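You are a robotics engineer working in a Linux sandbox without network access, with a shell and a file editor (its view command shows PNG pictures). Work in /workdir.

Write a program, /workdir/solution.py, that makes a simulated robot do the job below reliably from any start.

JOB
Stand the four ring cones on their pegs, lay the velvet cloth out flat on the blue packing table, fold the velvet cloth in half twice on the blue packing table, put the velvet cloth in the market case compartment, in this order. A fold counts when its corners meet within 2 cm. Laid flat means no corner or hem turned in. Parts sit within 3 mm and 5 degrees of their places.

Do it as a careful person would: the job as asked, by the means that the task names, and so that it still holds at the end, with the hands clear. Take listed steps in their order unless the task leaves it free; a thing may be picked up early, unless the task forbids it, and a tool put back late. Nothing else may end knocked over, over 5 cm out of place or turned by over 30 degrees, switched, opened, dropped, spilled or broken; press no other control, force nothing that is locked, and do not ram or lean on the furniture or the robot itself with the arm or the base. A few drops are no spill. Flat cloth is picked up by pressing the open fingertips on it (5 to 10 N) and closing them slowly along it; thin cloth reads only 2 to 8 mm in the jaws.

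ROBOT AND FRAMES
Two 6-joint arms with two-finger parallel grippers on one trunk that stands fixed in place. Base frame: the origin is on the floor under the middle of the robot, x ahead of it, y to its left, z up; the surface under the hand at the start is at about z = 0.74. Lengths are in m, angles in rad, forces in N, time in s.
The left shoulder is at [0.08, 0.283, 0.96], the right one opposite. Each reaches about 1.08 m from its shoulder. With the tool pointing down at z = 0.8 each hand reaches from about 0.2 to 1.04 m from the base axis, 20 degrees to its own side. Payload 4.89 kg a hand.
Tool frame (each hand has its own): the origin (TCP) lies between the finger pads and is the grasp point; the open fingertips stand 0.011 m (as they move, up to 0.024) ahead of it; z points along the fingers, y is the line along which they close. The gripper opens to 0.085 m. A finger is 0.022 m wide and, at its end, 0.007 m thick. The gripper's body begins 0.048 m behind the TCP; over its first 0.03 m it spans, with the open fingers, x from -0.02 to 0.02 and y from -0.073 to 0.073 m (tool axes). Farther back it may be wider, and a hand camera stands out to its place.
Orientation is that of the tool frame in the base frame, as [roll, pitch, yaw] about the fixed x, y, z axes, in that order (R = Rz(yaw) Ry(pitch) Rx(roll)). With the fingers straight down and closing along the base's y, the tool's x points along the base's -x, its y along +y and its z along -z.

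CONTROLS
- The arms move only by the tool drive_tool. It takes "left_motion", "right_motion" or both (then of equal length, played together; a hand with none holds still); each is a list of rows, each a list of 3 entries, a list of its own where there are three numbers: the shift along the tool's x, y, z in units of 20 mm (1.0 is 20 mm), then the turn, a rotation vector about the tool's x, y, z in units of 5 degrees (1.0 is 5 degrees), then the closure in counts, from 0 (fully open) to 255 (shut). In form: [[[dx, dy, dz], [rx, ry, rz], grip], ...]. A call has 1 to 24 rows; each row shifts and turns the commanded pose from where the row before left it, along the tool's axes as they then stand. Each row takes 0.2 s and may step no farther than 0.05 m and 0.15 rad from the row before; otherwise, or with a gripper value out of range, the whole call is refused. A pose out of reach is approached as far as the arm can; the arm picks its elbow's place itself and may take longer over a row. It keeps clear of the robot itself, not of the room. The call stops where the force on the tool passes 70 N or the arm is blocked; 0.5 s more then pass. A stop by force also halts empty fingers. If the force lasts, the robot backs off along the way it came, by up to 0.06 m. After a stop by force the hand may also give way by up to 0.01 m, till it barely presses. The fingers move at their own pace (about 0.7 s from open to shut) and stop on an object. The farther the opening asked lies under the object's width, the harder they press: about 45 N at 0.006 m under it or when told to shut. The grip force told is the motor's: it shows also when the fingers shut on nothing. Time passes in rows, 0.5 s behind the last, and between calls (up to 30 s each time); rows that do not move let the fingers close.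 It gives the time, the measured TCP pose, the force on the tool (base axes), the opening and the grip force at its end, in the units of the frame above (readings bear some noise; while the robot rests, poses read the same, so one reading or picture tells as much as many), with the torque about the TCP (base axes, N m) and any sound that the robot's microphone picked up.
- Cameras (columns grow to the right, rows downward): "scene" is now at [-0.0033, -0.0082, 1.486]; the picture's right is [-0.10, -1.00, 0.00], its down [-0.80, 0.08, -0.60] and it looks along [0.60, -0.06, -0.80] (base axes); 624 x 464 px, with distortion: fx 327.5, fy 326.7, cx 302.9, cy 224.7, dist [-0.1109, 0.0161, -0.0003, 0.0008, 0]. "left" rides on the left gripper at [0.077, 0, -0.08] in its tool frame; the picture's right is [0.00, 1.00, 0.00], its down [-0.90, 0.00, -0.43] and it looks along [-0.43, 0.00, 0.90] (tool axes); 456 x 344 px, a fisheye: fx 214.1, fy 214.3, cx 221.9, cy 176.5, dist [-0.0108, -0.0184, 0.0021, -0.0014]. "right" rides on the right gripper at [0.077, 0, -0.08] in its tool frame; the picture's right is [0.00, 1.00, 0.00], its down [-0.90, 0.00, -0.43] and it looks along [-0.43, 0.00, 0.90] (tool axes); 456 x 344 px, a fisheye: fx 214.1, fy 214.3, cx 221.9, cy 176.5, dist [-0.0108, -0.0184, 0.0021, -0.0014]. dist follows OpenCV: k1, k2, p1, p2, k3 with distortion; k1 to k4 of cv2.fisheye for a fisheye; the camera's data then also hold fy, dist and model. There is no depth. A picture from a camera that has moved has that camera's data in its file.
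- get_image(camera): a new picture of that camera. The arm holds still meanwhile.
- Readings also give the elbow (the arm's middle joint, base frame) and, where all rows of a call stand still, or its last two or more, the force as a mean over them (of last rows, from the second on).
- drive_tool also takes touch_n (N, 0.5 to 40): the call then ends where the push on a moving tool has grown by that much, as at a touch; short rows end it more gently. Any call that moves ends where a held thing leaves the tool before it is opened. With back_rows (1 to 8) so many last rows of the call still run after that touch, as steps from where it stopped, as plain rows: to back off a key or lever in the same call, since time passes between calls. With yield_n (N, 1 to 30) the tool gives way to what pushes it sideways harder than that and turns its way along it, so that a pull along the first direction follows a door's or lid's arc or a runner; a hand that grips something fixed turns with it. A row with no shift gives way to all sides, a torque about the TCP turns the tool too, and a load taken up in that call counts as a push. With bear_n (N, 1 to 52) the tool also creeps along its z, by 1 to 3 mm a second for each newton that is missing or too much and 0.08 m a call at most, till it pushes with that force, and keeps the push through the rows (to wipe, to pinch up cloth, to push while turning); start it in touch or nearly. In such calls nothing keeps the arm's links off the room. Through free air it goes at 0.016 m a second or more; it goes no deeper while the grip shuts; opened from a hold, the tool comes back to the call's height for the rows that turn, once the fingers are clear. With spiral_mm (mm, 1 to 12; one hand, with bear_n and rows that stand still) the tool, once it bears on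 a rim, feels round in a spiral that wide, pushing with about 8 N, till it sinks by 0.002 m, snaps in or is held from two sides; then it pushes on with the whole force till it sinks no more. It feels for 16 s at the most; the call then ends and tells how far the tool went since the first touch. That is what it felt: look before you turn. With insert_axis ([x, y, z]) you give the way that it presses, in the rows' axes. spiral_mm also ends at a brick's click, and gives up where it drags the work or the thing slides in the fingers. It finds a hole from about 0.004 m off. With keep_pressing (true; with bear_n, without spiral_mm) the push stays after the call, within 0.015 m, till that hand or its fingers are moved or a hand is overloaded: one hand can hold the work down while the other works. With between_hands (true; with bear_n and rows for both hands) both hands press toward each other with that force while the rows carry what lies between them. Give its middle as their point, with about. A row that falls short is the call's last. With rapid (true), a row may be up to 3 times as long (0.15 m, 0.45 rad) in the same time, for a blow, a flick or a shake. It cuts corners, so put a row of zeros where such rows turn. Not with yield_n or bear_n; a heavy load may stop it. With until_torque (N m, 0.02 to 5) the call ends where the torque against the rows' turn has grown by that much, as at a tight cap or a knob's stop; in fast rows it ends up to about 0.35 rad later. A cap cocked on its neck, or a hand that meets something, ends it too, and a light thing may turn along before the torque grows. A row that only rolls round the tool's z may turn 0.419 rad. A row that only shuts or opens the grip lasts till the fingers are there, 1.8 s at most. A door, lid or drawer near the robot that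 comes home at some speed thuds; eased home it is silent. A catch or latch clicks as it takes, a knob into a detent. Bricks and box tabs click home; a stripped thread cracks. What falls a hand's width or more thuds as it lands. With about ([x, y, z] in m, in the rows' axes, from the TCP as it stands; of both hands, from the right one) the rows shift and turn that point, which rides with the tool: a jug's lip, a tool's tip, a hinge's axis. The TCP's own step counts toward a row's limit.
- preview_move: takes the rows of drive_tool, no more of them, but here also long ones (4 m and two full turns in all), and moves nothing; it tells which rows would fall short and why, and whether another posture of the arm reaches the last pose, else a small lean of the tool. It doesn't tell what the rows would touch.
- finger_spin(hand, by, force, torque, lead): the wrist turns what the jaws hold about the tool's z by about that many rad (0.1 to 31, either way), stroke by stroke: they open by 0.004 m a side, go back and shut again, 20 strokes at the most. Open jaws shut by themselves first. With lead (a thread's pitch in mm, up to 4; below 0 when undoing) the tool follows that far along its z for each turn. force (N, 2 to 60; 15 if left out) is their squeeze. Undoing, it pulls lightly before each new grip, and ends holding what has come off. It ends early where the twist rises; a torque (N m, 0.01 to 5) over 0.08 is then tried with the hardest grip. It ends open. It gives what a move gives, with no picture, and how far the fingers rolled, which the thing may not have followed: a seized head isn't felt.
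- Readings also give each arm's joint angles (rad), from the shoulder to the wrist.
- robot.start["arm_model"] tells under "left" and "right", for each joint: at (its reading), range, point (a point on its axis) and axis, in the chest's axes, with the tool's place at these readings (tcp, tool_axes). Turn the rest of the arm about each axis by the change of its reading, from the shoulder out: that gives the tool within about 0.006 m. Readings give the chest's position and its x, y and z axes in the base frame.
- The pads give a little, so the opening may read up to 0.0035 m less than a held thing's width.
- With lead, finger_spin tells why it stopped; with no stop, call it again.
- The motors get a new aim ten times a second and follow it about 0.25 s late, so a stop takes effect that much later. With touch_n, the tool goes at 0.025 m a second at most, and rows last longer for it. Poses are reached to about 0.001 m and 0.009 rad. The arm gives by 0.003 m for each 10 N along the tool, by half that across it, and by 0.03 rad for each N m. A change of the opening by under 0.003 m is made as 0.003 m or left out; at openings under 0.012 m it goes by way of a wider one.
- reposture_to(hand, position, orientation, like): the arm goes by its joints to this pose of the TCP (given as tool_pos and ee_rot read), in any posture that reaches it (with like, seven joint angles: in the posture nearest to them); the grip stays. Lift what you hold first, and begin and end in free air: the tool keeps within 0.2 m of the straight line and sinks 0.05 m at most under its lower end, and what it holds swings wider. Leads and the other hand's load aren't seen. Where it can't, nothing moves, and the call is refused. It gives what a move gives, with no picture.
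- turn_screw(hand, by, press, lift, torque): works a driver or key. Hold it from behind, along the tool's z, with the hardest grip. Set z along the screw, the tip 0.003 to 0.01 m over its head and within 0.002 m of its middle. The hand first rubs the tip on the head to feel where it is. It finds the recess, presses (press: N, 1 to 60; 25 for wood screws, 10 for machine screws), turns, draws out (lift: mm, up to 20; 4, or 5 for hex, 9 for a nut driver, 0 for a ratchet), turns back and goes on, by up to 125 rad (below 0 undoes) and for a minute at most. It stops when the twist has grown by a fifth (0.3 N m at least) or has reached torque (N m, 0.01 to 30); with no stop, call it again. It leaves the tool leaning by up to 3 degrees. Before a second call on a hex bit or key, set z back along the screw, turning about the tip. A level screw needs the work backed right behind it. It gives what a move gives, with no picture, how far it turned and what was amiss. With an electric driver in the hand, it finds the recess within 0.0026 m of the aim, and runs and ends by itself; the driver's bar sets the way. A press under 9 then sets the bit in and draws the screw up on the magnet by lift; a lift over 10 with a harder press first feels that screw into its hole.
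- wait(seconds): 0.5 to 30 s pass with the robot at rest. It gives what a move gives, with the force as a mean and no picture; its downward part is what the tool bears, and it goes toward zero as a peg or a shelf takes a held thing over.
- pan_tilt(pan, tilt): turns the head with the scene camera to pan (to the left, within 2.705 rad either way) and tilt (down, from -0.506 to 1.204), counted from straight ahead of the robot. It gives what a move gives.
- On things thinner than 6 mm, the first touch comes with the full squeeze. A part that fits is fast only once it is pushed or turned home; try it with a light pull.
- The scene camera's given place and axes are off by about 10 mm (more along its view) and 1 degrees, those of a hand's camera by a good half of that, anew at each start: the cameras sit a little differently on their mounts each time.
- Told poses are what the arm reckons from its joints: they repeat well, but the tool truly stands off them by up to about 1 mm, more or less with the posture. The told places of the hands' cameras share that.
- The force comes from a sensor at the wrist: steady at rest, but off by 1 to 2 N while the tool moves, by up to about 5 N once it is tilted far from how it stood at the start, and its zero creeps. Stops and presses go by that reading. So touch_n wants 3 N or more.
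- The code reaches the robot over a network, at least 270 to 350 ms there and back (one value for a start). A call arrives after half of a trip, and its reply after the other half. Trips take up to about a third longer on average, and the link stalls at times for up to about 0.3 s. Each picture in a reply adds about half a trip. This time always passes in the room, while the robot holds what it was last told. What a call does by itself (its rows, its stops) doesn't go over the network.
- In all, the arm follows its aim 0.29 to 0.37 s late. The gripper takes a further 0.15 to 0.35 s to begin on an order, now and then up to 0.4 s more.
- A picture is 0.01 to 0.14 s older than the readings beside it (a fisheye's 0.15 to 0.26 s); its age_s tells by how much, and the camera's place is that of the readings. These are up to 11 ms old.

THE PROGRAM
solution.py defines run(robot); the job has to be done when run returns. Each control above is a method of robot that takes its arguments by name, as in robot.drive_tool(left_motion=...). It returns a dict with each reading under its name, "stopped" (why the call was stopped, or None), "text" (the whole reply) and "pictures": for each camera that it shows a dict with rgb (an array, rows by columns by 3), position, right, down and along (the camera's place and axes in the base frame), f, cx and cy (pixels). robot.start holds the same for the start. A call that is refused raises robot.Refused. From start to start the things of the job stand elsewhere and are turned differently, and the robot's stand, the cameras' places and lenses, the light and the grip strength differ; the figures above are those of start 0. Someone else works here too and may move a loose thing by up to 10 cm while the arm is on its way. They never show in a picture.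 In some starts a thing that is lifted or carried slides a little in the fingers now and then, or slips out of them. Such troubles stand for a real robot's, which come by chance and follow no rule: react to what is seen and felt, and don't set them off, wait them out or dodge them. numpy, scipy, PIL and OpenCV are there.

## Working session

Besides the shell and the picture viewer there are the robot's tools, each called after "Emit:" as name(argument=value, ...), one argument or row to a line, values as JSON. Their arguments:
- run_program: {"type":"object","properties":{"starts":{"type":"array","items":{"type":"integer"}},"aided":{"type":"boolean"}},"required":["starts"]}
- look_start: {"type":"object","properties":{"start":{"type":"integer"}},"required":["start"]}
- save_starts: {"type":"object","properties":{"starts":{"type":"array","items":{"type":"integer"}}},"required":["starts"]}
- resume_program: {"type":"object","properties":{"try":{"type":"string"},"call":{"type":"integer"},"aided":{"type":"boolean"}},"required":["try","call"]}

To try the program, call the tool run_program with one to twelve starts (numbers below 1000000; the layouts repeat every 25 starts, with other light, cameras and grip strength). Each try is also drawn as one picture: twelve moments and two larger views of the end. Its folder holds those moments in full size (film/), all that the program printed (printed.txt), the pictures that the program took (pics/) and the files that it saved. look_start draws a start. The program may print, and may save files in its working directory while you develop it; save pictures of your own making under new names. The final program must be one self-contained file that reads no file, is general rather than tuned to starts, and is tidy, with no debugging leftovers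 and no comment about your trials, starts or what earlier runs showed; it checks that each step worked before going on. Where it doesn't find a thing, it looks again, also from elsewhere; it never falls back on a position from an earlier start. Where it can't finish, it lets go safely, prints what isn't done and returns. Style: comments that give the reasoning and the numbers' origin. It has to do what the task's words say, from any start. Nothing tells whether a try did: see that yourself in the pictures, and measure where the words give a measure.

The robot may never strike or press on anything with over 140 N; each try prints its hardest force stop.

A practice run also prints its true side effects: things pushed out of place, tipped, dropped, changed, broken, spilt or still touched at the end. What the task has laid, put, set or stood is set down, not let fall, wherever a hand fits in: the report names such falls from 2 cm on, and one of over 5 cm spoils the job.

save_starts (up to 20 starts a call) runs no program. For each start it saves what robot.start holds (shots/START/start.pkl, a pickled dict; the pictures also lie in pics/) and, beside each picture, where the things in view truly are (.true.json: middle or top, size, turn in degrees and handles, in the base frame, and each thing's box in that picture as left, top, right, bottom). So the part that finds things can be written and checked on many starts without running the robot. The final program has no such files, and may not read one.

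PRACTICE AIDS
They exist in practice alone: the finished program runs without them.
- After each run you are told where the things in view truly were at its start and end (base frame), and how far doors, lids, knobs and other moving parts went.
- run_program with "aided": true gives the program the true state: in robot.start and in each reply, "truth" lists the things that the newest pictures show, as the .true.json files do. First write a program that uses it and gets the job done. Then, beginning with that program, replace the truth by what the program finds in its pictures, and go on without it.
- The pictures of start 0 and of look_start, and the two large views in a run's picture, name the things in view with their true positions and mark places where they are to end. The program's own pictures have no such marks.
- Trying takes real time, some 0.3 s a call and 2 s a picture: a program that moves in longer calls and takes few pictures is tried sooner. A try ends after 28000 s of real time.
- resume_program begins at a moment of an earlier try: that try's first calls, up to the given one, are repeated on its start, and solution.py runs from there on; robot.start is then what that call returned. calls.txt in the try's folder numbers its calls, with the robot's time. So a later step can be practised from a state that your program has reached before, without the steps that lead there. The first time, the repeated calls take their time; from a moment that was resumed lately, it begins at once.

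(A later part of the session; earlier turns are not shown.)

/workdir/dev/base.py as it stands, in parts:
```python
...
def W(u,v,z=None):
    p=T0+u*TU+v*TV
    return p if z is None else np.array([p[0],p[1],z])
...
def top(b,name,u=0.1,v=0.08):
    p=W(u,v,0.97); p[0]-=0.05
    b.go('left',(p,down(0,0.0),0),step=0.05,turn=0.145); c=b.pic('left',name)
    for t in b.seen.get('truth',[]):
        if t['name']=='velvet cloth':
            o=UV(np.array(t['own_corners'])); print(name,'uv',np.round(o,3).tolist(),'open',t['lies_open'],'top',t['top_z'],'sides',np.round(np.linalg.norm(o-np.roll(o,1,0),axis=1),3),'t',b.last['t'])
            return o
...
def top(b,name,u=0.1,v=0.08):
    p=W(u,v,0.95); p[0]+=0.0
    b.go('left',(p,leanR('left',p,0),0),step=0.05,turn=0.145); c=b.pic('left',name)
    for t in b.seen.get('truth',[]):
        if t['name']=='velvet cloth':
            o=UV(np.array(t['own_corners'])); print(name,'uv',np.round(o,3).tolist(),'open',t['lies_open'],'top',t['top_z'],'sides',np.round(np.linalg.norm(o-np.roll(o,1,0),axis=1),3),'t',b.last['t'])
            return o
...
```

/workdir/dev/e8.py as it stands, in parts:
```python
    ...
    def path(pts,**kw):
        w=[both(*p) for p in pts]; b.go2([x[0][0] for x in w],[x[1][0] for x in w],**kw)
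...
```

View /workdir/view/a.png

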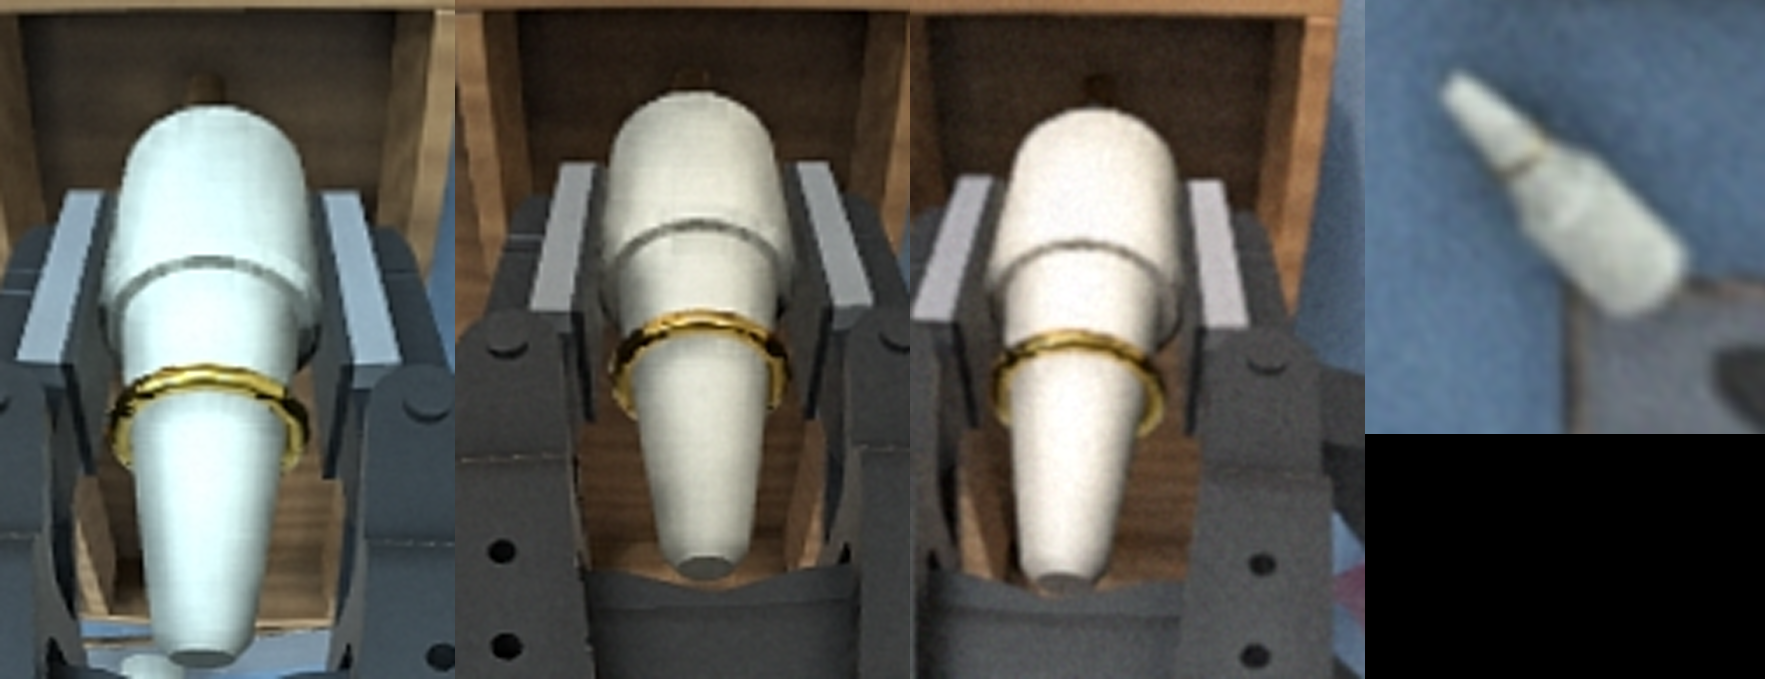

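```bash
mkdir -p /workdir/src; cd /workdir; cat > src/a_core.py <<'E'
"""Ring cones onto their pegs; velvet cloth laid flat, folded twice and put into the case.

The left hand's camera does all the looking. It is first calibrated on the case, whose size is
known, and every place used afterwards is measured in its pictures. Lengths are in m, angles in
rad, forces in N.
"""
from collections import namedtuple

import cv2
import numpy as np
from scipy.ndimage import gaussian_filter1d, map_coordinates
from scipy.optimize import least_squares, minimize
from scipy.spatial.transform import Rotation

# ---------------------------------------------------------------- the robot (from its data sheet)
HANDS = ("left", "right")
ARM_BASE = {"left": np.array([0.06, 0.42, 0.96]), "right": np.array([0.06, -0.42, 0.96])}
SIDE_OFFSET, WRIST_OFFSET, TOOL_LENGTH = 0.134, 0.100, 0.242   # link lengths in arm_model
MAX_STRETCH = 0.806          # upper arm and forearm are 0.817 long; the elbow may not straighten
MAX_ROLL = np.radians(165)   # the last joint ends at 175 degrees
OPEN, SHUT = 0.085, 0.0
TIP_OPEN, TIP_SHUT = 0.011, 0.024      # fingertips ahead of the TCP
FINGER_HALF_WIDTH = 0.011
CAMERA_AT = np.array([0.077, 0.0, -0.08])
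CAMERA_PITCH = 0.445         # the hand camera looks this far off the fingers' direction

# ---------------------------------------------------------------- the things (measured sizes)
TOP = 0.74                   # table top
RIM = 0.010                  # white edging round its blue field
CASE_LENGTH, CASE_WIDTH, CASE_HEIGHT, WALL = 0.28, 0.22, 0.032, 0.006
DIVIDER_X, COMPARTMENT_X = 0.059, -0.039     # from the case's middle, toward the pegs
PEG_X, PEG_PITCH, PEG_HEIGHT = 0.098, 0.052, 0.016
BOARD_LENGTH, BOARD_WIDTH, BOARD_HEIGHT = 0.25, 0.056, 0.006
CONE_RADIUS, CONE_HEIGHT = 0.015, 0.080
CONE_PROFILE = np.array([[0.000, 0.0145], [0.032, 0.0150], [0.034, 0.0120], [0.046, 0.0110],
                         [0.048, 0.0085], [0.080, 0.0045]])   # height, radius
CLOTH_SIDE = 0.295

UP = np.array([0.0, 0.0, 1.0])
Pose = namedtuple("Pose", "p R width", defaults=[None])   # width None: the jaws stay as they are


class Mishap(Exception):
    """A move went wrong in a way that a new look and a new attempt can mend."""


class Unfinished(Exception):
    """The job can't be carried further."""


def unit(v):
    return np.asarray(v, float) / np.linalg.norm(v)


def level(heading):
    return np.array([np.cos(heading), np.sin(heading), 0.0])


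def heading_of(v):
    return np.arctan2(v[1], v[0])


def wrap(angle):
    return (angle + np.pi) % (2 * np.pi) - np.pi


def at_height(p, z):
    return np.array([p[0], p[1], z])


def turn(rotation_vector):
    return Rotation.from_rotvec(rotation_vector).as_matrix()


def down(yaw, lean=0.0, toward=None):
    """Fingers down, closing across the heading `yaw`, with the camera behind them on that heading.
    The fingertips swing out by `lean` toward the heading `toward` (left out: toward `yaw`)."""
    swing = np.cross(level(yaw if toward is None else toward), UP) * lean
    return turn(swing) @ turn(UP * yaw) @ np.diag([-1.0, 1.0, -1.0])


def azimuth(hand, pose):
    """Heading of the arm's plane, which passes beside the wrist by the side offset."""
    wrist = pose.p - TOOL_LENGTH * pose.R[:, 2] - ARM_BASE[hand]
    skew = np.arcsin(min(1.0, SIDE_OFFSET / np.hypot(wrist[0], wrist[1])))
    return heading_of(wrist) + (skew if hand == "left" else -skew)


def reaches(hand, pose):
    """Whether the elbow and the last joint allow this pose."""
    z = pose.R[:, 2]
    normal = np.cross(UP, level(azimuth(hand, pose)))
    link = unit(np.cross(z, normal))
    inward = -normal if hand == "left" else normal
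    span = pose.p - TOOL_LENGTH * z - WRIST_OFFSET * link - SIDE_OFFSET * inward - ARM_BASE[hand]
    return np.linalg.norm(span) < MAX_STRETCH and -link @ pose.R[:, 0] > np.cos(MAX_ROLL)


def leaning(hand, p, yaw, width=None):
    """The pose at p that is as upright as the arm's reach allows."""
    outward = heading_of(p - ARM_BASE[hand])
    for lean in np.arange(0.0, 1.0, 0.02):
        pose = Pose(p, down(yaw, lean, outward), width)
        if reaches(hand, pose):
            return pose
    raise Mishap("a place is out of reach")


def attitude(hand, pose):
    """Tilt (a level rotation vector) and yaw of a pose. The yaw is counted round the arm's own
    plane, so that blending two attitudes never turns the wrist through its end stop."""
    z = pose.R[:, 2]
    axis = np.cross(-UP, z)
    tilt = axis / max(np.linalg.norm(axis), 1e-9) * np.arctan2(np.linalg.norm(axis), -z[2])
    yaw = heading_of(-(turn(-tilt) @ pose.R)[:, 0])
    plane = azimuth(hand, pose)
    return np.array([tilt[0], tilt[1], plane + wrap(yaw - plane)])


def raised(pose, by, width=None):
    return Pose(pose.p + UP * by, pose.R, width)


def tip_length(width):
    """The fingertips swing on an arc: most of their advance comes early in the closing."""
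    return TIP_SHUT - (TIP_SHUT - TIP_OPEN) * (width / OPEN) ** 3


def hand_boxes(width):
    """The hand as boxes (middle, half sizes) in the tool frame, fingers first."""
    tip, boxes = tip_length(width), []
    for side in (1, -1):
        boxes.append(([0, side * (width / 2 + 0.005), tip - 0.02], [FINGER_HALF_WIDTH, 0.005, 0.02]))
    for side in (1, -1):
        boxes.append(([0, side * (width / 2 + 0.014), tip - 0.05], [0.017, 0.014, 0.014]))
    boxes += [([0, 0, -0.075], [0.02, 0.052 + width / 4, 0.027]),      # knuckles
              ([-0.012, 0, -0.15], [0.052, 0.04, 0.06]),               # body with its plug
              ([0, 0, -0.25], [0.055, 0.055, 0.06]),                   # wrist
              (CAMERA_AT + [0.007, 0, -0.014], [0.021, 0.021, 0.021])]
    return np.array(boxes)


BOX_CORNERS = np.array([[x, y, z] for x in (-1, 1) for y in (-1, 1) for z in (-1, 1)])


def clearance(pose, obstacles):
    """Least gap between the hand and balls (x, y, z, radius), or, fingers apart, the table."""
    boxes = hand_boxes(pose.width)
    local = (obstacles[:, :3] - pose.p) @ pose.R
    outside = np.maximum(np.abs(local[None] - boxes[:, None, 0]) - boxes[:, None, 1], 0.0)
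    corners = boxes[2:, None, 0] + boxes[2:, None, 1] * BOX_CORNERS
    lowest = pose.p[2] + (corners @ pose.R[2]).min()
    return min((np.linalg.norm(outside, axis=2) - obstacles[:, 3]).min(), lowest - TOP)


class Arms:
    """Turns poses in the base frame into the rows of drive_tool and keeps the last readings."""
    MAX_ROWS, MAX_TURN = 24, 0.14

    def __init__(self, robot):
        self.robot, self.now = robot, robot.start
        self.width = {hand: min(OPEN, self.opening(hand)) for hand in HANDS}

    def pose(self, hand):
        R = Rotation.from_euler("xyz", self.now[hand + "_ee_rot"]).as_matrix()
        return Pose(np.array(self.now[hand + "_tool_pos"]), R)

    def opening(self, hand):
        return self.now[hand + "_opening"]

    def force(self, hand):
        return np.array(self.now[hand + "_ft_force"])

    def move(self, ways, step=0.045, rows=1, **options):
        """Lead each hand through its list of poses; two hands pass theirs at the same time.
        Each leg takes at least `rows` rows. Returns why a call stopped, if it ended by feel."""
        state = {hand: self.pose(hand)._replace(width=self.width[hand]) for hand in ways}
        plan = {hand: [] for hand in ways}
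        for goals in zip(*ways.values()):
            legs = {}
            for hand, goal in zip(ways, goals):
                if goal.width is None:
                    goal = goal._replace(width=state[hand].width)
                legs[hand] = (state[hand], goal, attitude(hand, state[hand]), attitude(hand, goal))
                state[hand] = goal
            count = max(max(np.linalg.norm(b.p - a.p) / step, np.linalg.norm(tb - ta) / self.MAX_TURN)
                        for a, b, ta, tb in legs.values())
            count = max(rows, int(np.ceil(count)))
            for hand, (a, b, ta, tb) in legs.items():
                R = a.R
                for share in np.arange(1, count + 1) / count:
                    t = ta + (tb - ta) * share
                    after = turn([t[0], t[1], 0.0]) @ down(t[2])
                    plan[hand].append((R.T @ (b.p - a.p) / count, Rotation.from_matrix(R.T @ after).as_rotvec(),
                                       a.width + (b.width - a.width) * share))
                    R = after
        return self.play(plan, **options)

    def hold(self, hands, width=None, rows=1, **options):
        """Rows that stand still while the jaws go to `width` at an even pace."""
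        plan = {}
        for hand in hands:
            start = self.width[hand]
            widths = np.linspace(start, start if width is None else width, rows + 1)[1:]
            plan[hand] = [(np.zeros(3), np.zeros(3), w) for w in widths]
        return self.play(plan, **options)

    def play(self, plan, **options):
        by_feel = "touch_n" in options or "spiral_mm" in options
        for first in range(0, len(next(iter(plan.values()))), self.MAX_ROWS):
            motions = {}
            for hand, rows in plan.items():
                rows = rows[first:first + self.MAX_ROWS]
                motions[hand + "_motion"] = [[(shift / 0.02).tolist(), (np.degrees(spin) / 5).tolist(),
                                              float(np.clip(255 * (1 - width / OPEN), 0, 255))]
                                             for shift, spin, width in rows]
                self.width[hand] = rows[-1][2]
            self.now = self.robot.drive_tool(**motions, **options)
            stopped = self.now["stopped"]
            if stopped and by_feel and "left the tool" not in stopped and "its limit" not in stopped:
                return stopped
            if stopped:
                raise Mishap(stopped)
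            if "out of reach" in self.now["text"]:      # a row that falls short ends its call
                raise Mishap("a pose was out of reach")
        return None

    def lift(self, hands, by, **options):
        return self.move({hand: [raised(self.pose(hand), by)] for hand in hands}, **options)
E
cat > src/b_see.py <<'E'


# ---------------------------------------------------------------- seeing
class View:
    """One picture of the left hand's fisheye, with the camera's place and the colours in it.

    Colours are taken relative to the table's blue in the same picture, which cancels exposure and
    colour cast. `red` and `blue` are then log(R/G) and log(B/G); they read 0 and 0 on the table,
    0.17 and -0.13 on the board, 0.22 and -0.25 on a cone, 0.49 and -0.52 on the case, and
    0.4 to 1 and -0.1 to 0.3 on the velvet."""

    def __init__(self, picture, hand, mount):
        self.picture, self.hand = picture, hand
        self.place(mount)
        rgb = picture["rgb"].astype(np.float32)
        logs = np.log(cv2.GaussianBlur(rgb, (0, 0), 0.8) + 2)
        lit = cv2.GaussianBlur(rgb, (0, 0), 1.5).mean(2) > 30
        blueness = cv2.GaussianBlur(logs[..., 2] - logs[..., 0], (0, 0), 1.5)
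        table = np.median(logs[lit & (blueness > np.percentile(blueness[lit], 92) - 0.15)], axis=0)
        logs -= table
        self.red, self.blue = logs[..., 0] - logs[..., 1], logs[..., 2] - logs[..., 1]
        self.bright = logs[..., 1]
        self.rgb = rgb / np.exp(table)
        self.open = self.unhidden(rgb)

    def place(self, mount):
        """mount: how far the camera sits off its told place (shift, rotation vector; own axes)."""
        told = np.column_stack([self.picture[axis] for axis in ("right", "down", "along")])
        self.eye = np.array(self.picture["position"]) + told @ mount[:3]
        self.axes = told @ turn(mount[3:])

    def unhidden(self, rgb):
        """The pixels inside the lens's circle that the hand itself doesn't cover."""
        count, parts = cv2.connectedComponents((cv2.GaussianBlur(rgb, (0, 0), 1.5).max(2) < 16).astype(np.uint8))
        corners = parts[[0, 0, -1, -1], [0, -1, 0, -1]]
        hidden = np.isin(parts, corners[corners > 0]).astype(np.uint8)
        for middle, half in hand_boxes(self.hand.width)[:5]:
            outline = self.pixels(self.hand.p + (middle + half * BOX_CORNERS) @ self.hand.R.T)
            cv2.fillConvexPoly(hidden, cv2.convexHull(outline.astype(np.int32)), 1)
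        return cv2.dilate(hidden, np.ones((13, 13), np.uint8)) == 0

    def pixels(self, points):
        c, k = self.picture, self.picture["dist"]
        x, y, z = np.moveaxis((points - self.eye) @ self.axes, -1, 0)
        r = np.hypot(x, y) + 1e-12
        t = np.minimum(np.arctan2(r, z), 1.5)       # the lens's polynomial folds back farther out
        scale = t * (1 + t**2 * (k[0] + t**2 * (k[1] + t**2 * (k[2] + t**2 * k[3])))) / r
        return np.stack([c["f"] * x * scale + c["cx"], c["fy"] * y * scale + c["cy"]], -1)

    def ground(self, pixels, z):
        """Where the rays of these pixels meet the level z."""
        c, k = self.picture, self.picture["dist"]
        a, b = (pixels[..., 0] - c["cx"]) / c["f"], (pixels[..., 1] - c["cy"]) / c["fy"]
        t = r = np.hypot(a, b) + 1e-12
        for _ in range(6):
            t = np.minimum(r / (1 + t**2 * (k[0] + t**2 * (k[1] + t**2 * (k[2] + t**2 * k[3])))), 1.5)
        ray = np.stack([a / r * np.sin(t), b / r * np.sin(t), np.cos(t)], -1) @ self.axes.T
        return self.eye + ray * ((z - self.eye[2]) / np.minimum(ray[..., 2], -1e-3))[..., None]

    def read(self, field, pixels):
        return map_coordinates(field.astype(np.float32), [pixels[..., 1], pixels[..., 0]], order=1)

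    def at(self, field, points):
        return self.read(field, self.pixels(points))

    def is_table(self):
        return self.open & (np.abs(self.red) < 0.11) & (np.abs(self.blue) < 0.09)

    def is_wood(self):
        return self.open & (self.red > 0.33) & (self.blue < -0.33)

    def is_velvet(self):
        return self.open & (self.red + self.blue > 0.22) & (self.red > 0.25)

    def snap(self, field, points, outward, reach):
        """For points near an edge: the pixels where `field` falls most steeply on the way outward,
        and that way's direction in the picture."""
        start = self.pixels(points)
        along = self.pixels(points + np.cross(UP, outward) * 1e-3) - start
        normal = along[:, ::-1] * [1, -1] / np.linalg.norm(along, axis=1)[:, None]
        normal *= np.sign(np.sum(normal * (self.pixels(points + outward * 1e-3) - start), axis=1))[:, None]
        steps = np.arange(-reach - 3, reach + 3.01, 0.25)
        profile = self.read(field, start[:, None] + steps[:, None] * normal[:, None])
        slope = gaussian_filter1d(profile, 3.0, axis=1, order=1)
        offset = steps[12 + np.argmin(slope[:, 12:-12], axis=1)]
        return start + offset[:, None] * normal, normal


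class Frame:
    """A level frame on the table: x along `heading`, y to its left."""

    def __init__(self, x, y, heading):
        self.origin, self.heading = np.array([x, y, 0.0]), heading
        self.x = level(heading)
        self.y = np.cross(UP, self.x)

    def point(self, x, y, z=TOP):
        x, y, z = (np.asarray(value, float)[..., None] for value in (x, y, z))
        return self.origin + x * self.x + y * self.y + z * UP

    def local(self, points):
        return (np.asarray(points)[..., :2] - self.origin[:2]) @ np.array([self.x[:2], self.y[:2]]).T

    def values(self):
        return np.array([self.origin[0], self.origin[1], self.heading])


class Chart:
    """A square grid of points on a level plane, for looking at pictures as from straight above."""

    def __init__(self, frame, xs, ys, cell, z):
        self.frame, self.corner, self.cell, self.z = frame, np.array([xs[0], ys[0]]), cell, z
        self.points = frame.point(*np.meshgrid(np.arange(*xs, cell), np.arange(*ys, cell)), z)

    def place(self, cells):
        xy = self.corner + np.asarray(cells, float) * self.cell
        return self.frame.point(xy[..., 0], xy[..., 1], self.z)

    def largest(self, mask, trim, bridge=1):
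        """Outline (in cells) of the largest patch, without what is thinner than `trim` cells."""
        mask = cv2.morphologyEx(mask.astype(np.uint8), cv2.MORPH_OPEN, np.ones((trim, trim)))
        mask = cv2.morphologyEx(mask, cv2.MORPH_CLOSE, np.ones((bridge, bridge)))
        outlines = cv2.findContours(mask, cv2.RETR_EXTERNAL, cv2.CHAIN_APPROX_NONE)[0]
        return max(outlines, key=cv2.contourArea)[:, 0] if outlines else None

    def rectangle(self, outline):
        """The frame (x along the longer side), length and width of the tightest rectangle."""
        a, b, c, _ = self.place(cv2.boxPoints(cv2.minAreaRect(outline)))
        long, short = sorted([b - a, c - b], key=np.linalg.norm, reverse=True)
        return Frame(*(a + c)[:2] / 2, heading_of(long)), np.linalg.norm(long), np.linalg.norm(short)


class Table(Frame):
    """The origin is the table's corner nearest the robot. x runs along the front edge, away from
    the robot; the top lies at x > 0 and -DEPTH < y < 0, with the room's wall behind it."""
    DEPTH, LENGTH = 0.52, 1.3

    def chart(self, cell, z=TOP, margin=0.0, length=LENGTH):
        return Chart(self, (-margin, length + margin), (-self.DEPTH - margin, margin), cell, z)

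    def covers(self, points, margin=0.0):
        x, y = np.moveaxis(self.local(points), -1, 0)
        return (x > margin) & (x < self.LENGTH - margin) & (y < -margin) & (y > margin - self.DEPTH)


def find_table(view):
    """A first idea of the table's frame: the corner of the blue field that is nearest the robot."""
    chart = Chart(Frame(0, 0, 0), (0.0, 1.6), (-0.9, 0.9), 0.004, TOP)
    outline = chart.largest(view.at(view.is_table(), chart.points) > 0.5, 3, 9)
    if outline is None:
        return None
    points = chart.place(outline)

    def straightness(heading):      # the long edges gather many points in one line
        across = points @ level(heading + np.pi / 2)
        return np.sum(np.bincount(((across - across.min()) / 0.008).astype(int)).astype(float) ** 2)

    heading = max(np.radians(np.arange(-20, 110, 0.5)), key=straightness)
    frame = Frame(0, 0, heading)
    x, y = frame.local(points).T
    if abs(np.ptp(y) + 2 * RIM - Table.DEPTH) > 0.06:
        return None
    return Table(*frame.point(x.min() - RIM, y.max() + RIM)[:2], heading)


def fit_edges(views, samples, field, trusted, start, mount=None):
    """Move a frame (and, if given, the camera's mount) till its edges lie on those in the pictures.
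    samples(view) gives edge points and outward directions in that frame; trusted(view, inside,
    outside) tells by the colours on both sides which edges are the ones sought.
    Returns the frame's values, the mount, and the number of edge points that agree within a pixel."""
    values = np.array(start, float) if mount is None else np.r_[start, mount]
    prior = np.array([0.008] * 3 + [0.015] * 3)     # about the mounts' stated scatter

    def settle(values):
        if mount is not None:
            for view in views:
                view.place(values[3:])
        return Frame(*values[:3])

    def misses(values):
        frame = settle(values)
        return np.concatenate([np.sum((view.pixels(frame.point(*local.T)) - found) * normal, axis=1)
                               for view, local, found, normal in edges])

    for reach in (14, 8, 4, 2):
        frame, edges = settle(values), []
        for view in views:
            local, outward = samples(view, frame)
            outward = outward[:, :1] * frame.x + outward[:, 1:] * frame.y
            found, normal = view.snap(field(view), frame.point(*local.T), outward, reach)
            good = trusted(view, found - 3 * normal, found + 3 * normal)
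            edges.append((view, local[good], found[good], normal[good]))
        if sum(len(edge[1]) for edge in edges) < 12:
            return values[:3], mount, 0
        values = least_squares(lambda v: np.r_[misses(v), v[3:] / prior[:len(v) - 3] * 0.3], values,
                               loss="cauchy", f_scale=reach / 5, x_scale=0.01).x
    return values[:3], values[3:], int(np.sum(np.abs(misses(values)) < 1.0))


def warmth(view):
    """Red less blue is linear in the pixels, so a blurred edge stays in its place."""
    return view.rgb[..., 0] - view.rgb[..., 2]


def fit_table(views, table):
    """Fit the front edge and the near end, where the blue field meets its white edging."""
    along, across = np.linspace(0.03, 0.9, 60), np.linspace(0.03, Table.DEPTH - 0.03, 40)
    local = np.array([[x, -RIM, TOP] for x in along] + [[RIM, -y, TOP] for y in across])
    outward = np.array([[0.0, 1.0]] * len(along) + [[-1.0, 0.0]] * len(across))

    def trusted(view, inside, outside):
        return (view.read(view.is_table(), inside) > 0.9) & (view.read(view.bright, outside) > 0.15)

    values, _, agree = fit_edges(views, lambda view, frame: (local, outward), lambda view: -view.rgb[..., 0],
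                                 trusted, table.values())
    return Table(*values) if agree >= 40 else None


def find_case(view, table, heading=None):
    """A first idea of the case's frame, x toward the pegs; `heading` is how it was last seen."""
    chart = table.chart(0.002, TOP + CASE_HEIGHT)
    outline = chart.largest(view.at(view.is_wood(), chart.points) > 0.5, 3, 7)
    if outline is None:
        return None
    frame, length, width = chart.rectangle(outline)
    if abs(length - CASE_LENGTH) > 0.03 or abs(width - CASE_WIDTH) > 0.03:
        return None

    def divider(frame):         # its top is a bright line with shade on both sides
        grid = np.meshgrid(DIVIDER_X + np.arange(-0.024, 0.024, 0.001), np.linspace(-0.08, 0.08, 30))
        profile = view.at(view.bright, frame.point(*grid, TOP + CASE_HEIGHT)).mean(0)
        return np.max(profile[8:-8] - (profile[:-16] + profile[16:]) / 2)

    both = [frame, Frame(*frame.origin[:2], wrap(frame.heading + np.pi))]
    return max(both, key=divider if heading is None else lambda f: np.cos(f.heading - heading))


def fit_case(views, case, mount=None):
    """Fit the case's outline against the blue table; returns its frame (or None) and the mount."""
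    def samples(view, frame):
        half, eye = np.array([CASE_LENGTH, CASE_WIDTH]) / 2, frame.local(view.eye)
        local, outward = [], []
        for out in np.array([[1.0, 0.0], [0.0, 1.0], [-1.0, 0.0], [0.0, -1.0]]):
            # Seen from outside a wall, the outline is that wall's foot; else it is its top.
            z = TOP if eye @ out > half @ np.abs(out) else TOP + CASE_HEIGHT
            for share in np.linspace(-0.92, 0.92, 30):
                local.append([*(out + share * out[::-1]) * half, z])
                outward.append(out)
        return np.array(local), np.array(outward)

    def trusted(view, inside, outside):
        return (view.read(view.is_wood(), inside) > 0.5) & (view.read(view.open & (view.red < 0.15), outside) > 0.5)

    values, mount, agree = fit_edges(views, samples, warmth, trusted, case.values(), mount)
    return Frame(*values) if agree >= 35 * len(views) else None, mount


def peg_places(case):
    """The feet of the four pegs, the one nearest the table's front edge first."""
    return case.point(PEG_X, PEG_PITCH * np.array([1.5, 0.5, -0.5, -1.5]), TOP + WALL)


def find_board(view, table):
    chart = table.chart(0.002, TOP + BOARD_HEIGHT, -0.02)
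    grey = view.open & (np.hypot(view.red - 0.17, view.blue + 0.13) < 0.09) & (view.bright < 0.1)
    outline = chart.largest(view.at(grey, chart.points) > 0.5, 9)
    if outline is None:
        return None
    frame, length, width = chart.rectangle(outline)
    if abs(length - BOARD_LENGTH) > 0.03 or abs(width - BOARD_WIDTH) > 0.02:
        return None
    return frame if frame.x @ table.x > 0 else Frame(*frame.origin[:2], wrap(frame.heading + np.pi))


Cone = namedtuple("Cone", "foot axis")


def cone_circles(cone):
    side = unit(np.cross(cone.axis, [1.0, 0.0, 0.0] if abs(cone.axis[2]) > 0.9 else UP))
    angles = np.linspace(0, 2 * np.pi, 20, endpoint=False)[:, None]
    ring = np.cos(angles) * side + np.sin(angles) * np.cross(cone.axis, side)
    return cone.foot + CONE_PROFILE[:, :1, None] * cone.axis + CONE_PROFILE[:, 1:, None] * ring


class ConeFinder:
    """Fits the cones' outline, in any attitude, to the ivory patches of one or more pictures."""
    ZOOM = 3        # outlines are drawn this much finer than the pixels

    def __init__(self, views, table):
        self.views, self.table, self.votes = views, table, []
        for view in views:
            off_colour = np.hypot(view.red - 0.23, (view.blue + 0.29) * 0.8)
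            ivory = np.clip((0.16 - off_colour) / 0.06, 0, 1) * np.clip((view.bright + 0.3) / 0.25, 0, 1)
            gold = (view.blue < -0.36) & (view.red - 0.2 < -0.3 * view.blue)
            grid = np.stack(np.meshgrid(*map(np.arange, ivory.shape[::-1])), -1)
            # The table's edging and the wall are ivory as well, so only the blue field votes.
            counted = view.open & table.covers(view.ground(grid, TOP), RIM + 0.008) & ~gold
            vote = ((2 * ivory - 1) * counted).astype(np.float32)
            self.votes.append(cv2.resize(vote, None, fx=self.ZOOM, fy=self.ZOOM, interpolation=cv2.INTER_LINEAR))

    def outline(self, view, vote, cone):
        """The part of the votes round the cone's outline, and that outline as a mask on it."""
        circles = (view.pixels(cone_circles(cone)) + 0.5) * self.ZOOM - 0.5
        low = np.clip(circles.min((0, 1)).astype(int), 0, None)
        high = np.clip(circles.max((0, 1)).astype(int) + 2, 0, None)
        patch = vote[low[1]:high[1], low[0]:high[0]]
        mask = np.zeros(patch.shape, np.uint8)
        if mask.size:
            for pair in zip(circles, circles[1:]):
                cv2.fillConvexPoly(mask, cv2.convexHull(((np.vstack(pair) - low) * 16).astype(np.int32)), 1, shift=4)
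        return patch, mask > 0

    def support(self, cone):
        """Mean vote inside the outlines, and the ivory area they explain (in cone outlines)."""
        total = area = explained = 0.0
        for view, vote in zip(self.views, self.votes):
            patch, mask = self.outline(view, vote, cone)
            votes = patch[mask].sum()
            total, area = total + votes, area + np.count_nonzero(patch[mask])
            explained += votes * (np.linalg.norm(view.eye - cone.foot - 0.03 * cone.axis) / view.picture["f"]) ** 2
        return total / max(area, 1), explained / self.ZOOM**2 / len(self.views) / 0.0015

    def refine(self, make, start, steps):
        simplex = np.vstack([np.zeros(len(steps)), np.eye(len(steps))])
        best = minimize(lambda x: -self.support(make(start + x * steps))[1], simplex[0], method="Nelder-Mead",
                        options=dict(initial_simplex=simplex, xatol=0.03, fatol=1e-3)).x
        return make(start + best * steps)

    def upright(self, foot):
        return self.refine(lambda v: Cone(at_height(v, foot[2]), UP), foot[:2], np.full(2, 0.004))

    def free(self, cone):
        """Refit in all five freedoms, turning about the middle of the thick part."""
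        def make(v):
            axis = unit(cone.axis + v[3] * side + v[4] * np.cross(cone.axis, side))
            return Cone(v[:3] - 0.02 * axis, axis)

        side = unit(cone_circles(cone)[0, 0] - cone.foot)
        return self.refine(make, np.r_[cone.foot + 0.02 * cone.axis, 0, 0], np.array([0.004] * 3 + [0.2] * 2))

    def claim(self, cone):
        for view, vote in zip(self.views, self.votes):
            patch, mask = self.outline(view, vote, cone)
            if mask.size:
                patch[cv2.dilate(mask.astype(np.uint8), np.ones((9, 9))) > 0] = 0

    def stands_on(self, foot):
        """Board and case floor are equally high; the bare table shows as blue round the foot."""
        ring = foot + 0.023 * np.array([level(a) for a in np.linspace(0, 2 * np.pi, 24, endpoint=False)])
        blue = np.mean([view.at(view.is_table(), ring) for view in self.views])
        return TOP if blue > 0.3 else TOP + BOARD_HEIGHT

    def seated(self, peg):
        cone = self.upright(peg)
        if np.linalg.norm(cone.foot - peg) > 0.003 or self.support(cone)[0] < 0.55:
            return False
        self.claim(cone)
        return True

    def loose(self, most):
        """Up to `most` cones that aren't claimed yet, starting from the thickest ivory patches."""
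        cones = []
        for view, vote in zip(self.views, self.votes):
            tried = np.ones(vote.shape, np.uint8)
            for _ in range(most + 4):
                depth = cv2.distanceTransform((vote > 0).astype(np.uint8) * tried, cv2.DIST_L2, 3)
                _, thickness, _, pixel = cv2.minMaxLoc(depth)
                if len(cones) == most or thickness < 3 * self.ZOOM:
                    break
                cv2.circle(tried, pixel, int(1.5 * thickness), 0, -1)
                middle = view.ground(np.array(pixel) / self.ZOOM, TOP + 0.02)
                guesses = [Cone(middle - 0.018 * level(a), level(a)) for a in np.radians(np.arange(0, 360, 20))]
                standing = self.upright(at_height(middle, TOP + BOARD_HEIGHT))
                standing = self.upright(at_height(standing.foot, self.stands_on(standing.foot)))
                tipped = self.free(max(guesses, key=lambda guess: self.support(guess)[1]))
                tipped = max(self.free(tipped), self.free(standing), key=lambda fit: self.support(fit)[1])
                # With its three more freedoms the free fit always does a little better.
                cone = standing if self.support(standing)[1] > 0.88 * self.support(tipped)[1] else tipped
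                mean, explained = self.support(cone)
                if mean > 0.5 and explained > 0.25:
                    cones.append(cone)
                    self.claim(cone)
        return cones
E
cat > dev/t1.py <<'E'
import sys,glob,pickle,time; sys.path.insert(0,'dev')
exec(open('src/a_core.py').read()+open('src/b_see.py').read())
np.set_printoptions(precision=4,suppress=True,linewidth=170)
def load(f,mount=np.zeros(6)):
    cam,r,l=pickle.load(open(f,'rb'))
    v=View(cam,Pose(np.array(l['left_tool_pos']),Rotation.from_euler('xyz',l['left_ee_rot']).as_matrix(),l['left_opening']),mount); v.truth=r.get('truth',[]); return v
if __name__=='__main__':
  ims=[]
  for s in (1,5,10,12,18,21):
    d=f'runs/012_start{s}/'; t0=time.time()
    V=[load(d+f'cal{i}.pkl') for i in range(3)]
    tb=find_table(V[0]); 
    if tb is None: print('no table'); tb=Table(0.2585,-0.0458,np.radians(45))
    case=find_case(V[0],tb); c2,m=fit_case(V,case,np.zeros(6)); tb2=fit_table(V,tb)
    T={t['name']:t for t in V[0].truth}
    print(s,'table',tb.values(),tb2.values() if tb2 else None,'case',case.values(),c2.values(),np.degrees(c2.heading)-180,T['market case']['centre'],T['market case']['yaw'],'mount',m,round(time.time()-t0,1))
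    t0=time.time(); W=[V[1],load(d+'row.pkl',m)]; F=ConeFinder(W,tb2); cs=F.loose(4)
    tr=np.array([t['centre'] for t in W[1].truth if t['name']=='ring cone'])-[0,0,0.04]
    err=lambda c:(np.round((c.foot-tr[np.argmin(np.linalg.norm(tr-c.foot,axis=1))])*1000,1).tolist(),round(float(c.axis[2]),2))
    print('  cones',[err(c) for c in cs],round(time.time()-t0,1))
    P=load(d+'pre0.pkl',m); F=ConeFinder([P],tb2); print('  close',[(err(F.upright(c.foot)),np.round(F.support(F.upright(c.foot)),2).tolist()) for c in cs])
    E=load(d+'done.pkl',m); c3,_=fit_case([E],find_case(E,tb2,c2.heading)); F=ConeFinder([E],tb2)
    print('  done',c3.values(),[t['centre'] for t in E.truth if t['name']=='market case'],[(np.round((F.upright(p).foot-p)*1000,1)[:2].tolist(),round(F.support(F.upright(p))[0],2)) for p in peg_places(c3)])
    for v in (W[1],P,E):
        vote=ConeFinder([v],tb2).votes[0][::3,::3]; im=v.picture['rgb'][:,:,::-1].copy(); im[vote==0]//=3; im[...,2]=np.where(vote>0,255,im[...,2]); im[...,0][vote>0]//=3; ims.append(im)
  cv2.imwrite('view/a.png',np.vstack([np.hstack(ims[i:i+3]) for i in (0,9,12)]))
E
python3 dev/t1.py
```

```text
no table
1 table [ 0.2585 -0.0458  0.7854] [ 0.2451 -0.0464  0.7876] case [0.6464 0.1676 0.7165] [0.6486 0.1617 0.7241] -138.51354443052378 [0.65, 0.161, 0.756] -139.0 mount [ 0.0039  0.0014  0.0112 -0.0076 -0.0175 -0.0052] 0.2
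  cones [([-0.5, 1.7, 0.0], 1.0), ([-1.3, 1.0, 0.0], 1.0), ([-1.2, -0.3, 0.0], 1.0)] 0.7
  close [(([-2.2, 2.3, 0.0], 1.0), [0.92, 0.54]), (([-2.2, 2.1, 0.0], 1.0), [0.81, 0.66]), (([-3.8, -3.6, 0.0], 1.0), [0.82, 0.61])]
  done [0.6468 0.1668 0.7365] [[0.649, 0.167, 0.756]] [([-1.4, 14.7], np.float64(0.29)), ([1.3, 2.8], np.float64(0.33)), ([2.0, 2.0], np.float64(0.47)), ([6.1, 3.6], np.float64(0.57))]
no table
5 table [ 0.2585 -0.0458  0.7854] [ 0.2448 -0.0446  0.7835] case [0.6686 0.1791 0.7854] [0.6697 0.1805 0.7798] -135.3203271113133 [0.671, 0.18, 0.756] -135.0 mount [ 0.0017  0.0025 -0.0024  0.0083  0.0022 -0.0029] 0.2
  cones [([125.1, -95.1, -193.2], 0.84), ([-2.9, 2.0, 0.0], 1.0), ([21.1, -62.8, -81.4], 0.83), ([414.0, -191.2, -531.0], 0.99)] 1.0
  close [(([19.7, -29.3, -193.2], 1.0), [0.98, 0.57]), (([-2.2, 1.6, 0.0], 1.0), [0.89, 0.69]), (([-7.8, -32.3, -81.4], 1.0), [0.98, 0.74]), (([414.0, -191.2, -531.0], 1.0), [0.0, 0.0])]
  done [0.6684 0.1806 0.7811] [[0.67, 0.18, 0.756]] [([-0.4, 4.3], np.float64(0.58)), ([36.5, -36.5], np.float64(0.79)), ([-0.2, 0.3], np.float64(0.79)), ([2.4, 2.3], np.float64(0.68))]
no table
10 table [ 0.2585 -0.0458  0.7854] [ 0.2454 -0.0473  0.7906] case [0.6145 0.1459 0.7474] [0.6189 0.1362 0.75  ] -137.02852275321862 [0.62, 0.135, 0.756] -137.0 mount [-0.0021  0.0049  0.0008 -0.0079 -0.003  -0.0009] 0.2
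  cones [([-1.8, 1.9, 0.0], 1.0), ([-2.0, 1.8, 0.0], 1.0), ([-1.8, 2.8, 0.0], 1.0), ([2.757510273379242e+17, -1.1963957648653782e+17, -2.3727569887507286e+17], -0.88)] 1.1
  close [(([-1.7, 1.0, 0.0], 1.0), [0.8, 0.6]), (([-5.4, -3.6, 0.0], 1.0), [0.72, 0.6]), (([-1.9, 1.9, 0.0], 1.0), [0.93, 0.5]), (([2.757510273379242e+17, -1.1963957648653782e+17, -2.3727569887507286e+17], 1.0), [0.0, 0.0])]
  done [0.6138 0.1339 0.7662] [[0.615, 0.134, 0.756]] [([-2.6, 15.8], np.float64(0.3)), ([0.1, 2.6], np.float64(0.37)), ([2.3, 1.4], np.float64(0.5)), ([11.2, 1.9], np.float64(0.75))]
no table
12 table [ 0.2585 -0.0458  0.7854] [ 0.2444 -0.0447  0.7757] case [0.6242 0.1254 0.8076] [0.6285 0.1265 0.8013] -134.09161811051706 [0.628, 0.128, 0.756] -134.0 mount [ 0.0029  0.0003 -0.0099 -0.0085  0.0028  0.0081] 0.2
  cones [([78.8, -50.1, -137.3], 0.79), ([119.0, -55.2, -193.9], 0.85), ([151.6, -278.0, -352.2], 0.79), ([-2.8, -3.7, 0.0], 1.0)] 1.0
  close [(([55.3, -33.4, -137.3], 1.0), [0.95, 0.67]), (([35.7, -10.0, -193.9], 1.0), [0.99, 0.76]), (([156.8, -277.4, -352.2], 1.0), [-1.0, -1.04]), (([-2.8, -0.6, 0.0], 1.0), [0.92, 0.69])]
  done [0.6253 0.1265 0.8082] [[0.625, 0.128, 0.756]] [([-1.4, 10.3], np.float64(0.3)), ([0.9, 1.9], np.float64(0.42)), ([1.6, 1.5], np.float64(0.59)), ([3.0, 5.7], np.float64(0.27))]
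no tableTraceback (most recent call last):
  File "/workdir/dev/t1.py", line 14, in <module>
    case=find_case(V[0],tb); c2,m=fit_case(V,case,np.zeros(6)); tb2=fit_table(V,tb)
                                  ~~~~~~~~^^^^^^^^^^^^^^^^^^^^
  File "<string>", line 483, in fit_case
AttributeError: 'NoneType' object has no attribute 'values'
```

View /workdir/view/a.png

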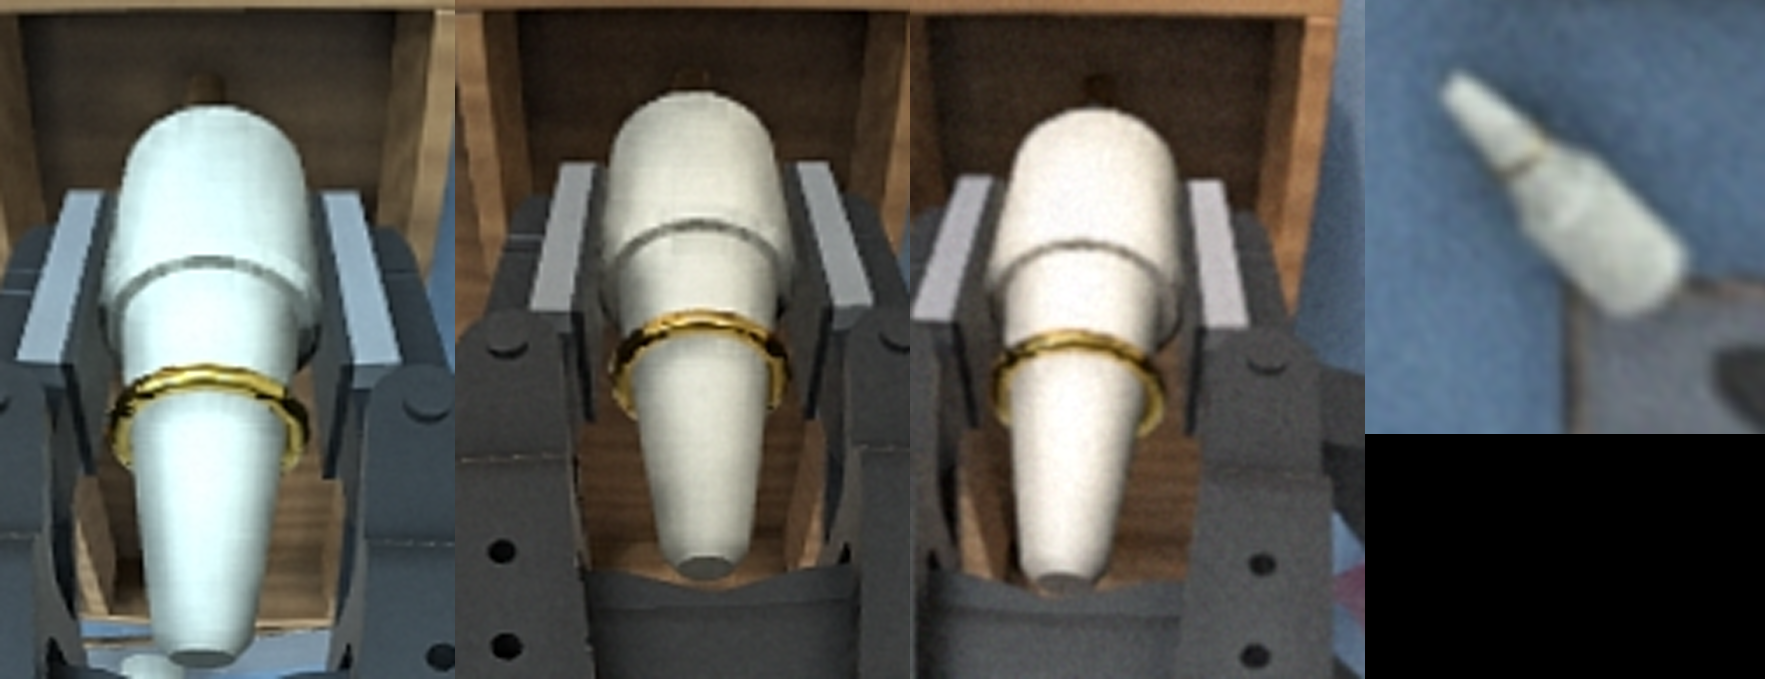

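```bash
cd /workdir; cat > dev/t2.py <<'E'
from t1 import *
tb=Table(0.2444,-0.0458,np.radians(45)); ims=[]
for f in ['012_start1/row','012_start1/pre0','012_start1/done','012_start12/row','012_start12/done','012_start18/cal0','012_start18/pre3','012_start18/done','012_start5/row']:
    v=load('runs/'+f+'.pkl'); vote=ConeFinder([v],tb).votes[0][::3,::3]; im=v.picture['rgb'][:,:,::-1].copy()//2
    im[v.is_table()]=(120,60,0); im[v.is_wood()]=(0,70,120); im[v.is_velvet()]=(120,0,120); im[vote==0]//=2; im[vote>0]=(255*vote[vote>0])[:,None]*[0.6,1,1]; ims.append(im)
cv2.imwrite('view/a.png',np.vstack([np.hstack(ims[i:i+3]) for i in (0,3,6)]))
E
python3 dev/t2.py
```

```text
(no output)
```

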